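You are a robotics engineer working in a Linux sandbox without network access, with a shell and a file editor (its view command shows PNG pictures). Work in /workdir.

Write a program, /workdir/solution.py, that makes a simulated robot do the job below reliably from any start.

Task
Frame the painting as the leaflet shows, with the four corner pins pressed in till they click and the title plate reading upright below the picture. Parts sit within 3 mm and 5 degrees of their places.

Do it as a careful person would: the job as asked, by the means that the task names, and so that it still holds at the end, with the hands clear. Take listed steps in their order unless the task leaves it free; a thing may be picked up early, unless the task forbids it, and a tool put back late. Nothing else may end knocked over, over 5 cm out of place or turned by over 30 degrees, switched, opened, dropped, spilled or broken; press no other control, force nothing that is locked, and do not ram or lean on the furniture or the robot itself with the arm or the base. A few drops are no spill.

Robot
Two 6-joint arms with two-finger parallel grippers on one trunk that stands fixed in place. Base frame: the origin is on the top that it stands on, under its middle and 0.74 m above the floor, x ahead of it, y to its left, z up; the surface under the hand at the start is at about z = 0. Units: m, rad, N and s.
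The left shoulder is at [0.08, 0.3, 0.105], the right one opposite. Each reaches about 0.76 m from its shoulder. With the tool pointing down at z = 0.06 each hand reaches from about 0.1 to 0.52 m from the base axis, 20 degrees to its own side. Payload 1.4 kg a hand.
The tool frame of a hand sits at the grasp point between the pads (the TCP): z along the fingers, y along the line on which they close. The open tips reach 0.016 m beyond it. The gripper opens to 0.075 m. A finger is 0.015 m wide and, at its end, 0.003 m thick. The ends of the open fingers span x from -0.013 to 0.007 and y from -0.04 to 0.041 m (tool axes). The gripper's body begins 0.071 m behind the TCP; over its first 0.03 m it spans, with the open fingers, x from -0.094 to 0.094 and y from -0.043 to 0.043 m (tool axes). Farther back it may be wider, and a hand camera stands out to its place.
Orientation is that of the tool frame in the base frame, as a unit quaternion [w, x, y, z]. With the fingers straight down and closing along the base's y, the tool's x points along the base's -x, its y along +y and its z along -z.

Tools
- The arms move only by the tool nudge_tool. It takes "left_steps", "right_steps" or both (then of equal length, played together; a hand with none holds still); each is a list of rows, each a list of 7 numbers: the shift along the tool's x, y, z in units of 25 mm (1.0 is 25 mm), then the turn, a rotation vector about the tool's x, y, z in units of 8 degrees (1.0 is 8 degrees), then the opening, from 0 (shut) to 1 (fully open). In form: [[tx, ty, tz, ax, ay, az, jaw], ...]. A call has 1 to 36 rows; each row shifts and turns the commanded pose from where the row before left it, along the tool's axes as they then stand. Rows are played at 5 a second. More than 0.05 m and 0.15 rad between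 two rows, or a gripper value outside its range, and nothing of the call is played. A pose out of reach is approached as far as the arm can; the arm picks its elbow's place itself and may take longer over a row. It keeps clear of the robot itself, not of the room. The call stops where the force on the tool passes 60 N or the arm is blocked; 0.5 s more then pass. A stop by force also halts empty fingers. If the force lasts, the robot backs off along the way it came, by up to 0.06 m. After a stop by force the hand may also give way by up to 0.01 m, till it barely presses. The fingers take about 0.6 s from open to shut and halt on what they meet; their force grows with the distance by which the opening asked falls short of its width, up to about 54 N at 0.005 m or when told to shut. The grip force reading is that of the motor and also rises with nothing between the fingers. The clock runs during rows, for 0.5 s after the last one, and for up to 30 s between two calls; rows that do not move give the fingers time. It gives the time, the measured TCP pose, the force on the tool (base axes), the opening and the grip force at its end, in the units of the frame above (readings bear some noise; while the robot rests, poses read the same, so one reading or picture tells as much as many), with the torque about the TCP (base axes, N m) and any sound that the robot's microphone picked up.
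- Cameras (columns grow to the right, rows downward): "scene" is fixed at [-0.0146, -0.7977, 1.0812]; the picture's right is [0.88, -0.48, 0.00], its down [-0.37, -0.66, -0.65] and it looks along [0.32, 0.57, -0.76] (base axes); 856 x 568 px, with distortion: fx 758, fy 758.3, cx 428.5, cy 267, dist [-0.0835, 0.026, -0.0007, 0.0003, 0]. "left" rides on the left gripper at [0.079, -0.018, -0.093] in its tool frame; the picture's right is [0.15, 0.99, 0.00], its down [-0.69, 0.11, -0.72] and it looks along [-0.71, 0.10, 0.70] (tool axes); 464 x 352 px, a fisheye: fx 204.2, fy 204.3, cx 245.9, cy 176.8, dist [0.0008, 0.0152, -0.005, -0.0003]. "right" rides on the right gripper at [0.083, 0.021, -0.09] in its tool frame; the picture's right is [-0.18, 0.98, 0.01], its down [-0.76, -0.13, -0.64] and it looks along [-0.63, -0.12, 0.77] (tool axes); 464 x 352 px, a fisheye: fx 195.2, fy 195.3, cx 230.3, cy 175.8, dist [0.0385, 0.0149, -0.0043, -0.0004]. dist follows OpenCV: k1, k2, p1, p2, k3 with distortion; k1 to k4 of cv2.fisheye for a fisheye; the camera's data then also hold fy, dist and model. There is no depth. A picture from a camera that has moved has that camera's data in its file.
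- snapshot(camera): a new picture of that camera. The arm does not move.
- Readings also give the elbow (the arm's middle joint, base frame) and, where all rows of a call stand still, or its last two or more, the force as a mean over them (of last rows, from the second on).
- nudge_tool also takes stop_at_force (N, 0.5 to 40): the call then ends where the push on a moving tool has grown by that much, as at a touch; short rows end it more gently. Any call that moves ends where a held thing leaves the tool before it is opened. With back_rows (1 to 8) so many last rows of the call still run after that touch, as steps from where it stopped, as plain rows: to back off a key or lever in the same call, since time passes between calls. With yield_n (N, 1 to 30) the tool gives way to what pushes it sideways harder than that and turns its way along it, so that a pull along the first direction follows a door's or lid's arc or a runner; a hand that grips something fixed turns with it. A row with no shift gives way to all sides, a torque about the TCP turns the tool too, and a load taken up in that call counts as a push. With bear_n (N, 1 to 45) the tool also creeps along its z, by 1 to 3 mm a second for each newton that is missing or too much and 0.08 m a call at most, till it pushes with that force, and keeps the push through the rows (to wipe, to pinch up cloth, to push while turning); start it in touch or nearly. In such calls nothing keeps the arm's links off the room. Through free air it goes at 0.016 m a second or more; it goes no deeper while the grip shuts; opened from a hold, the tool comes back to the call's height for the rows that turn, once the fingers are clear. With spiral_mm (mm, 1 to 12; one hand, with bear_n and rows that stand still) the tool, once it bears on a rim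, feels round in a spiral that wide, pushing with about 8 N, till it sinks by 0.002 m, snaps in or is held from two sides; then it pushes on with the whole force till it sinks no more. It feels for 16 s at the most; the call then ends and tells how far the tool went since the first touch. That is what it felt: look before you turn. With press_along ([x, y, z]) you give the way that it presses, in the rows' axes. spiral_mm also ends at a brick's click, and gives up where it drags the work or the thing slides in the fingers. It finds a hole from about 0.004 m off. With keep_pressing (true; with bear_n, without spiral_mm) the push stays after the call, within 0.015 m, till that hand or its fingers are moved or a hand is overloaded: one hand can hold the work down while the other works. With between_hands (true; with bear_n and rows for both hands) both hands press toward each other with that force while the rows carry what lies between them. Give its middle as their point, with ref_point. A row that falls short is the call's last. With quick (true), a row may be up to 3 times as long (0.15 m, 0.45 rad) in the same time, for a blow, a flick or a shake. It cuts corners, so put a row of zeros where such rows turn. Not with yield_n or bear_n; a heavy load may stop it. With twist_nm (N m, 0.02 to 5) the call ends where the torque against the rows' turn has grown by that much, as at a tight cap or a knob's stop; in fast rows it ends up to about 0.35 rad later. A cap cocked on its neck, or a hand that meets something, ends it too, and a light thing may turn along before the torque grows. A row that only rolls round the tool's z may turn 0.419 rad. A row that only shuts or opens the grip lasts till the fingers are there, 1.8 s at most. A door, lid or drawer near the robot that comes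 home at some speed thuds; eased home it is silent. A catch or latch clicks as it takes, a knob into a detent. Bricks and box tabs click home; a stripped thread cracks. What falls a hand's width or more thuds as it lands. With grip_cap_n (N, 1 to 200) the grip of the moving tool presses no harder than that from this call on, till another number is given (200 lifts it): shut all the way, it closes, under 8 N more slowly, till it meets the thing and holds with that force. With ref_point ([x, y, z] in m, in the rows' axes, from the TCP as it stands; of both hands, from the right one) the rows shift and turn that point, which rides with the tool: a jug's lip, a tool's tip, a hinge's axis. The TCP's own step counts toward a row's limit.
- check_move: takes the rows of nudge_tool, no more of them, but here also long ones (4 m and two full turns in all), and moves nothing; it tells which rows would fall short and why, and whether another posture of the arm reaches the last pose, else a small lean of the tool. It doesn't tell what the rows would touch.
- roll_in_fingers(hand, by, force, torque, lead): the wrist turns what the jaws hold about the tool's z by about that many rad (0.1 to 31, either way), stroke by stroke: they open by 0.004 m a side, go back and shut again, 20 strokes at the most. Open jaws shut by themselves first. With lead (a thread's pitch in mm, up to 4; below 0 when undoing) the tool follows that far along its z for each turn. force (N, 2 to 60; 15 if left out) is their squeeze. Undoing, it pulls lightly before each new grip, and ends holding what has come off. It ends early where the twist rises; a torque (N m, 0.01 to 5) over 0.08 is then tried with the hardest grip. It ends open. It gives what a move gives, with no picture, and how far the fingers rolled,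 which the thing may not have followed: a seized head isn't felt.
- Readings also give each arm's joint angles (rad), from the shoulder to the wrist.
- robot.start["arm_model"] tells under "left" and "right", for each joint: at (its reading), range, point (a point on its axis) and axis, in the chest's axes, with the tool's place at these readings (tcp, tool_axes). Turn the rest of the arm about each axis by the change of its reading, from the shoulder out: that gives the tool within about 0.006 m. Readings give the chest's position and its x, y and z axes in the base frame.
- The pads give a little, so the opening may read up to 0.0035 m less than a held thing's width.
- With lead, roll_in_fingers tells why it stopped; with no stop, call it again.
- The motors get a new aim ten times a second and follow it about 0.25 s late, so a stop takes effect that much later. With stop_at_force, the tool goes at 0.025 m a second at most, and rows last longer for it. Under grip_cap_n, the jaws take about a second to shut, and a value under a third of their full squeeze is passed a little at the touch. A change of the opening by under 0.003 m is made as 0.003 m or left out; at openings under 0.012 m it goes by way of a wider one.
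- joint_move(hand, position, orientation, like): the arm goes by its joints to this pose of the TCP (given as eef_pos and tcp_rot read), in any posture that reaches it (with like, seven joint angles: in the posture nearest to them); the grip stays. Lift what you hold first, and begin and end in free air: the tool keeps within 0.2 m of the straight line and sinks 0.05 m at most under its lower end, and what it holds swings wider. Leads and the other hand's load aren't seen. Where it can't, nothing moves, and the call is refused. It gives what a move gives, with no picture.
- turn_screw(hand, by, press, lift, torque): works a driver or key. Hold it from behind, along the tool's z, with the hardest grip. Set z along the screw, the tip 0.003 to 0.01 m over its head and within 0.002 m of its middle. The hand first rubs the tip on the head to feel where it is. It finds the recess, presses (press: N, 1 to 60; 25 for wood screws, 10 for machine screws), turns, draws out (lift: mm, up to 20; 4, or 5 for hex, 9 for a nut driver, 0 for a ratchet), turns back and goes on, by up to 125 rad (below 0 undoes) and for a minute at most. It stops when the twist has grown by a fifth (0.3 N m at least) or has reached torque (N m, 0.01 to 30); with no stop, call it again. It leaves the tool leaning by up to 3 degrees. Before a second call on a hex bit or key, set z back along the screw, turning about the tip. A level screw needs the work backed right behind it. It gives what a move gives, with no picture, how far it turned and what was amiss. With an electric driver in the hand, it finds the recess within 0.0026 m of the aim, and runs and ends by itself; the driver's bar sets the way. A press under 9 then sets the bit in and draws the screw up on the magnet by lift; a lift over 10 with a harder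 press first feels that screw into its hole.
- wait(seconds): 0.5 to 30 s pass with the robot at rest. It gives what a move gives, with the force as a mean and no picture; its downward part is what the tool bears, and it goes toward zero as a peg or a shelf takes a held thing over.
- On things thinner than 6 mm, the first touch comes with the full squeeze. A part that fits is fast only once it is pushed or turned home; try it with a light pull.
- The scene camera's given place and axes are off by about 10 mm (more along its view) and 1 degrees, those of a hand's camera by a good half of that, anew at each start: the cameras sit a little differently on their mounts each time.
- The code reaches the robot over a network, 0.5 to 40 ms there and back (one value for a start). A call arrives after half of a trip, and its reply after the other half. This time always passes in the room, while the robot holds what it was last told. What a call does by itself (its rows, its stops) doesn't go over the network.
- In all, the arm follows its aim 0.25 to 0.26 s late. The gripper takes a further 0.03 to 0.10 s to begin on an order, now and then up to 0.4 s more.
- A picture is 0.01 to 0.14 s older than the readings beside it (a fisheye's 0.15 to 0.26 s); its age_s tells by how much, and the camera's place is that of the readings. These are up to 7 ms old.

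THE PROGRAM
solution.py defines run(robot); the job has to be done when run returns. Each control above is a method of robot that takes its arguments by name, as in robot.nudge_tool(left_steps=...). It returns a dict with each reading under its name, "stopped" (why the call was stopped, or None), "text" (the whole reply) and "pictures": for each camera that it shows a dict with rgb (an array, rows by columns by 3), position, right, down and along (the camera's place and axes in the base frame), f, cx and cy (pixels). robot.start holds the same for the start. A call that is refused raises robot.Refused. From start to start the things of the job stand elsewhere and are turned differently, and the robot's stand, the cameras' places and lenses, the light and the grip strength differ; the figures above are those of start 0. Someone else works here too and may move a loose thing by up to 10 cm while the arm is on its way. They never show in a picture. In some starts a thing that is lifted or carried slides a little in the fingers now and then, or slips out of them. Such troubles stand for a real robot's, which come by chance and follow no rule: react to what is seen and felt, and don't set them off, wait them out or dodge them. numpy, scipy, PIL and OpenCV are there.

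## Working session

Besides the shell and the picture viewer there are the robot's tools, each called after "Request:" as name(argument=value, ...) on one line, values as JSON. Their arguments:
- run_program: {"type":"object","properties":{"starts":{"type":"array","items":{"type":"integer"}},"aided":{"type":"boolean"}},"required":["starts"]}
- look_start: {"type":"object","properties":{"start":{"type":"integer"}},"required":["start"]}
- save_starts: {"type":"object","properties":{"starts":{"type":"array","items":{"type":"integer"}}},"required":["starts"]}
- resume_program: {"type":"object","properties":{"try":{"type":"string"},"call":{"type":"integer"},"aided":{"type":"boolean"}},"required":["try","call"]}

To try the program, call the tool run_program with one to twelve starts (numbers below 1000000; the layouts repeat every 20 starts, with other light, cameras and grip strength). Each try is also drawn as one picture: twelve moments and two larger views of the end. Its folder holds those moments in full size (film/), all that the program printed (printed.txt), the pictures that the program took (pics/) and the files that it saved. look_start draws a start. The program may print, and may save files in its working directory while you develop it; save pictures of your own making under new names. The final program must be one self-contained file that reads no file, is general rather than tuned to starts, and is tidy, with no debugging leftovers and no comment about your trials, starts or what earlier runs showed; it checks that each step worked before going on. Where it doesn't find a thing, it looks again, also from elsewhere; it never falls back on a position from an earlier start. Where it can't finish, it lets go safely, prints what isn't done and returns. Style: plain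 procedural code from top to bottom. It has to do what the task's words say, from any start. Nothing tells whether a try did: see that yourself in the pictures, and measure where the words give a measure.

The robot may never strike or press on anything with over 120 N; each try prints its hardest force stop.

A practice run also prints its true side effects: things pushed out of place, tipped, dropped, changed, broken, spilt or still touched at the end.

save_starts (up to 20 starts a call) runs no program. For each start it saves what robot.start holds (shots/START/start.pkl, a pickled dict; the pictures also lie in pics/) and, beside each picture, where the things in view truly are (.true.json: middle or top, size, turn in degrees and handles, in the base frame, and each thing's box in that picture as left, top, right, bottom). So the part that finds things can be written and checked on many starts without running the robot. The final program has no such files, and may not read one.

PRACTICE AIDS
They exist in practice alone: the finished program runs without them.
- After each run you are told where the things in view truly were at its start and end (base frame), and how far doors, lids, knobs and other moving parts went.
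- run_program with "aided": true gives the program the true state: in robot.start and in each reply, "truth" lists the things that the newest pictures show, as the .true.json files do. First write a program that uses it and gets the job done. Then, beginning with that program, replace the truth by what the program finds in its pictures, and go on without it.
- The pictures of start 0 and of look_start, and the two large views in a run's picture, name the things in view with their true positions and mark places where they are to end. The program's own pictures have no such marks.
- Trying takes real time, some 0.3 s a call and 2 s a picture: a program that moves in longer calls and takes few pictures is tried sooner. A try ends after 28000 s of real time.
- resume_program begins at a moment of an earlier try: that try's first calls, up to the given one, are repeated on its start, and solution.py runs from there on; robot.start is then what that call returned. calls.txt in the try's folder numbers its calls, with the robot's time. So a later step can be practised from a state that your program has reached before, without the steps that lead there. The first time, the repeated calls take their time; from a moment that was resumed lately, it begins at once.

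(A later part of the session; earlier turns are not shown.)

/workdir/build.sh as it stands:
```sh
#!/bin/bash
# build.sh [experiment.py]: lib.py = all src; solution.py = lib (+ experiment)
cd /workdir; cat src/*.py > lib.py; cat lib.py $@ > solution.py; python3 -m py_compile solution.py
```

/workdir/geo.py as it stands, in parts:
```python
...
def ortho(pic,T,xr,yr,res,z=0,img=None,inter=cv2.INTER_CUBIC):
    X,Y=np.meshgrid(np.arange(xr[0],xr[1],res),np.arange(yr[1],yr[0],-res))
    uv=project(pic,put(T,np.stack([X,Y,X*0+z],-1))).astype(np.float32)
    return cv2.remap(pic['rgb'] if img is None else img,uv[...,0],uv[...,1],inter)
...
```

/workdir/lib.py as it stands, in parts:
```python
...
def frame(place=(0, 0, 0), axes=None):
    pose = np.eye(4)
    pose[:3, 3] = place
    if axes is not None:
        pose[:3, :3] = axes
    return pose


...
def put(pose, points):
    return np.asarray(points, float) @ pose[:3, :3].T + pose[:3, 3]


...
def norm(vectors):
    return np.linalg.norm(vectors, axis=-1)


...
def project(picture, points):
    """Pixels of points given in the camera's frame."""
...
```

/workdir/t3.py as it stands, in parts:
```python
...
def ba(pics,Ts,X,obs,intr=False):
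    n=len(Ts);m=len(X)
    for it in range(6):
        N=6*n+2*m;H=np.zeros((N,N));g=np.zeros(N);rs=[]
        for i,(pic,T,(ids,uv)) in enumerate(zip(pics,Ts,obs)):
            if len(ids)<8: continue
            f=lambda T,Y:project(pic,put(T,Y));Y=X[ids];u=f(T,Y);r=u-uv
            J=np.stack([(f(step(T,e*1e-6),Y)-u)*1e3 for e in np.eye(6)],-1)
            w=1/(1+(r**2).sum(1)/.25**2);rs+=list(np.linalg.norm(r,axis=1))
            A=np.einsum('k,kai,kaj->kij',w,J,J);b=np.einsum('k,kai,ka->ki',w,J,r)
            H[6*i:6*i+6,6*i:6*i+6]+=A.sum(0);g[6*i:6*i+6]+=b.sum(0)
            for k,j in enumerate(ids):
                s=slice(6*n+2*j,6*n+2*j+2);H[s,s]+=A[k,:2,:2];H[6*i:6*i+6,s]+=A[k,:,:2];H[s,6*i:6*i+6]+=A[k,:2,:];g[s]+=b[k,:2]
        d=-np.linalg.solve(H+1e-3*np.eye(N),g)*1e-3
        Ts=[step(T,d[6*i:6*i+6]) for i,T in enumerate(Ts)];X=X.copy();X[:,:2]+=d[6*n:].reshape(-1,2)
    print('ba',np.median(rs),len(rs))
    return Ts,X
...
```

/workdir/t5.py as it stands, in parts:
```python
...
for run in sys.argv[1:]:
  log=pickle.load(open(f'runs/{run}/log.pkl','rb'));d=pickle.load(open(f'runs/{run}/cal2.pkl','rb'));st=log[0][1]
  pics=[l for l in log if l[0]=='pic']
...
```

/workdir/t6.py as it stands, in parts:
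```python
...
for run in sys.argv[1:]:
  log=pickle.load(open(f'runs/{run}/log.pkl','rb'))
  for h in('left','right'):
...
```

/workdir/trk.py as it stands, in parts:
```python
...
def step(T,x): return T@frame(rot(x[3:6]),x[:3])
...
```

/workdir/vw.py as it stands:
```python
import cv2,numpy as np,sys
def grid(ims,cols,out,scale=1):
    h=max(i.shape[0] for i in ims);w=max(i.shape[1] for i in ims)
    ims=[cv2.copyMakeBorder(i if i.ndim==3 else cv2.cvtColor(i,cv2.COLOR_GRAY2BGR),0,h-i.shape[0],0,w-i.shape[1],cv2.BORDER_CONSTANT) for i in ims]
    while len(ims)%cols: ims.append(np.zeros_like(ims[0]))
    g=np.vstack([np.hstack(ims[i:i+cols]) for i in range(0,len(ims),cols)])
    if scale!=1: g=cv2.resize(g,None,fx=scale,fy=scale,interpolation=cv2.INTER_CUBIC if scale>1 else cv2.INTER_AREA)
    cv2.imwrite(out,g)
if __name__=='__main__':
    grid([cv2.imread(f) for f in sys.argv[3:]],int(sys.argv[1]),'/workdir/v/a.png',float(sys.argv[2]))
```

Request:
run_program(starts=[2], aided=true)

```text
start 2: the program ran to its end; ended at 152 s after 141 calls; force stops 0; side effects: none; picture: runs/008_start2/film.png
truly, at the start (base frame, m): drilled frame rail middle [0.421, 0.276, 0.012], turned 174.0 degrees; long frame rail middle [0.412, 0.228, 0.012], turned 170.0 degrees; short frame rail middle [0.232, -0.174, 0.012], turned -9.0 degrees; short frame rail middle [0.365, -0.277, 0.012], turned 175.0 degrees; title plate middle [0.316, 0.34, 0.011], turned -10.0 degrees; corner pin middle [0.22, -0.387, 0.011], turned 140.0 degrees; corner pin middle [0.42, -0.403, 0.011], turned -23.0 degrees; corner pin middle [0.445, -0.323, 0.011], turned 137.0 degrees; corner pin middle [0.235, -0.348, 0.011], turned 42.0 degrees; framing board middle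 [0.392, -0.001, 0.015], turned -96.0 degrees; mounted painting middle [0.392, -0.001, 0.009], turned -96.0 degrees; framing leaflet middle [0.66, -0.031, 0.122], turned -96.0 degrees
truly, at the end (base frame, m): drilled frame rail middle [0.421, 0.276, 0.012], turned 174.0 degrees; long frame rail middle [0.412, 0.228, 0.012], turned 170.0 degrees; short frame rail middle [0.232, -0.174, 0.012], turned -9.0 degrees; short frame rail middle [0.365, -0.277, 0.012], turned 175.0 degrees; title plate middle [0.316, 0.34, 0.011], turned -10.0 degrees; corner pin middle [0.42, -0.403, 0.011], turned -23.0 degrees; corner pin middle [0.445, -0.323, 0.011], turned 137.0 degrees; corner pin middle [0.235, -0.348, 0.011], turned 42.0 degrees; framing board middle [0.392, -0.001, 0.015], turned -96.0 degrees; mounted painting middle [0.392, -0.001, 0.009], turned -96.0 degrees; framing leaflet middle [0.66, -0.031, 0.122], turned -96.0 degrees
```

```bash
cd /workdir; R=$(ls -d runs/* | tail -1); cat $R/out.txt
```

```text
j 0 [ 0.23  0.25  0.69  0.91  1.1   1.33  1.59  1.83  1.83  1.83  1.6   1.43  1.21  0.93  0.67  0.46  0.32 -0.07 -0.06 -0.06]
j 1 [-0.04  0.01  0.75  0.64  0.76  1.47  1.4   1.9   1.9   1.9   1.87  1.88  1.88  1.2   1.13  0.8   0.77  0.11  0.1   0.1 ]
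j 2 [ 0.1   0.51  0.71  1.06  1.36  1.58  1.8   1.97  1.97  1.97  1.97  1.82  1.4   0.55  0.58  0.26  0.17 -0.45 -0.36 -0.36]
j 3 [0.02 0.18 0.15 0.69 0.68 1.04 1.4  1.39 1.39 1.39 1.32 1.57 1.34 1.49 1.19 1.05 1.16 0.68 0.69 0.69]
j 4 [0.13 0.26 0.24 0.77 0.82 0.86 1.39 1.38 1.54 1.54 1.5  1.51 1.35 1.36 1.37 1.32 0.74 0.65 0.38 0.38]
j 5 [0.23 0.23 0.26 0.19 0.61 0.9  0.9  1.39 1.52 1.52 1.48 1.43 1.45 1.45 1.44 0.98 1.02 0.62 0.51 0.51]
rest [-0.17  0.12  0.3   0.36 -0.34 -0.46] [-1.19 -2.93 -2.5 ]
rest [ 0.04 -0.25  0.17 -0.55 -0.32  0.57] [ 1.81 -0.1   0.54]
rest [-0.14  0.01  0.13  0.21 -0.29 -0.45] [-0.26 -1.92 -0.75]
rest [-0.1  -0.25  0.17  0.45  0.42 -0.46] [-2.69 -0.6   0.61]
rest [-0.13 -0.2   0.01 -0.39  0.12 -0.17] [1.57 0.74 0.95]
dither1 [-0.02  0.04  0.16  0.18  0.24  0.31] [-1.42 -0.53 -0.96]
dither1 [ 0.01  0.04 -0.21  0.15  0.    0.29] [0.3  0.03 0.68]
dither1 [-0.09  0.27 -0.38 -0.03  0.28 -0.15] [1.28 1.31 0.1 ]
dither1 [-0.1   0.04  0.02  0.15 -0.01  0.26] [-0.24 -1.15 -0.3 ]
dither1 [-0.14  0.06 -0.08 -0.17  0.22  0.31] [1.09 0.15 0.03]
dither.5 [-0.07 -0.18  0.42  0.04 -0.07 -0.37] [-1.38 -1.35 -0.91]
dither.5 [-0.04 -0.04  0.03  0.2  -0.22 -0.37] [-0.43 -1.02  0.08]
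dither.5 [ 0.1   0.08  0.01 -0.04 -0.28 -0.36] [ 0.09  0.18 -0.51]
dither.5 [-0.06  0.15  0.   -0.16  0.25  0.38] [ 0.43  0.38 -0.88]
dither.5 [ 0.05  0.14 -0.08  0.17  0.32  0.29] [-0.94  0.61 -0.43]
slow [ 0.09 -0.06 -0.05  0.41 -0.42 -0.39] [-0.95 -1.17  0.58]
slow [ 0.23 -0.01  0.02  0.09  0.3   0.35] [-1.51  1.42  0.08]
slow [ 0.12  0.05  0.18  0.16  0.27 -0.68] [-2.3   0.88 -1.11]
slow [ 0.25  0.22  0.01  0.25 -0.51  0.72] [-1.   -1.02 -1.5 ]
slow [ 0.06  0.06  0.36 -0.12 -0.37  0.27] [-0.52 -1.43 -2.01]
```

```bash
cd /workdir
cat > t7.py <<'EOF'
from trk import *
import pickle,sys
from vw import grid
np.set_printoptions(precision=2)
ims=[]
for run in sys.argv[1:]:
    log=pickle.load(open(f'runs/{run}/log.pkl','rb'));d=pickle.load(open(f'runs/{run}/cal2.pkl','rb'))
    L=[l for l in log if l[0]=='pic'];Ts=d['Ts'];X=d['X'];obs=d['obs'];n=len(Ts);m=len(X);K=np.zeros((2,5))
    def pj(pic,k,P):
        p=dict(pic);p['f']=p['f']+k[0];p['fy']=p['fy']+k[0]+k[4];p['cx']=p['cx']+k[1];p['cy']=p['cy']+k[2];p['dist']=p['dist']+np.array([k[3]/200,0,0,0]);return project(p,P)
    for it in range(10):
        N=6*n+2*m+10;H=np.zeros((N,N));g=np.zeros(N);rs=[]
        for i,(l,T,(ids,uv)) in enumerate(zip(L,Ts,obs)):
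            c=int(l[1]=='right');pic=l[2];Y=X[ids];u=pj(pic,K[c],put(T,Y));r=u-uv
            J=np.stack([(pj(pic,K[c],put(step(T,e*1e-6),Y))-u)*1e3 for e in np.eye(6)]+[(pj(pic,K[c]+e*1e-3,put(T,Y))-u)*1e3 for e in np.eye(5)],-1);J=np.concatenate([J,J[...,:2]],-1)
            w=1/(1+(r**2).sum(1)/.25**2);rs+=list(np.linalg.norm(r,axis=1))
            A=np.einsum('k,kai,kaj->kij',w,J,J);b=np.einsum('k,kai,ka->ki',w,J,r)
            for k,j in enumerate(ids):
                s=np.r_[6*i:6*i+6,N-10+5*c:N-5+5*c,6*n+2*j:6*n+2*j+2];H[np.ix_(s,s)]+=A[k];g[s]+=b[k]
        x=-np.linalg.solve(H+1e-3*np.eye(N),g);K+=x[-10:].reshape(2,5);x=x*1e-3
        Ts=[step(T,x[6*i:6*i+6]) for i,T in enumerate(Ts)];X=X.copy();X[:,:2]+=x[6*n:-10].reshape(-1,2)
    print(run,np.median(rs),K.ravel())
    s=d['s']/.9646
    c=[];
    for H in ([-124.7,-94.2],[128.9,-94],[-124.6,101.7]):
        H=np.r_[H,-3.6]*s*1e-3
        for l,T in zip(L,d['Ts']):
            u=project(l[2],put(T,H))
            if np.hypot(*(u-[232,176]))<200 and 14<u[1]<150: c.append((np.linalg.norm(put(T,H)),ortho(l[2],T@frame(None,H),(-.013,.013),(-.013,.013),.00013)[...,::-1]))
    c.sort(key=lambda a:a[0]);ims+=[a[1] for a in c[:16:2]]
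grid(ims,8,'v/a.png')
EOF
time python3 t7.py 004_start8 004_start2 004_start6
```

```text
004_start8 0.12433207838214805 [ 0.24 -0.43  0.21 -0.17 -0.28  0.09 -1.11 -0.29 -0.47  0.18]
004_start2 0.11381399235615268 [ 0.12  0.11  0.04  0.   -0.59 -0.03 -0.31 -0.15 -0.15 -0.06]
004_start6 0.09606729437239359 [ 0.18 -0.03 -0.28 -0.24 -0.26  0.26 -0.85 -0.32 -0.18 -0.11]
real	0m18.778s
user	0m18.546s
sys	0m0.364s
```

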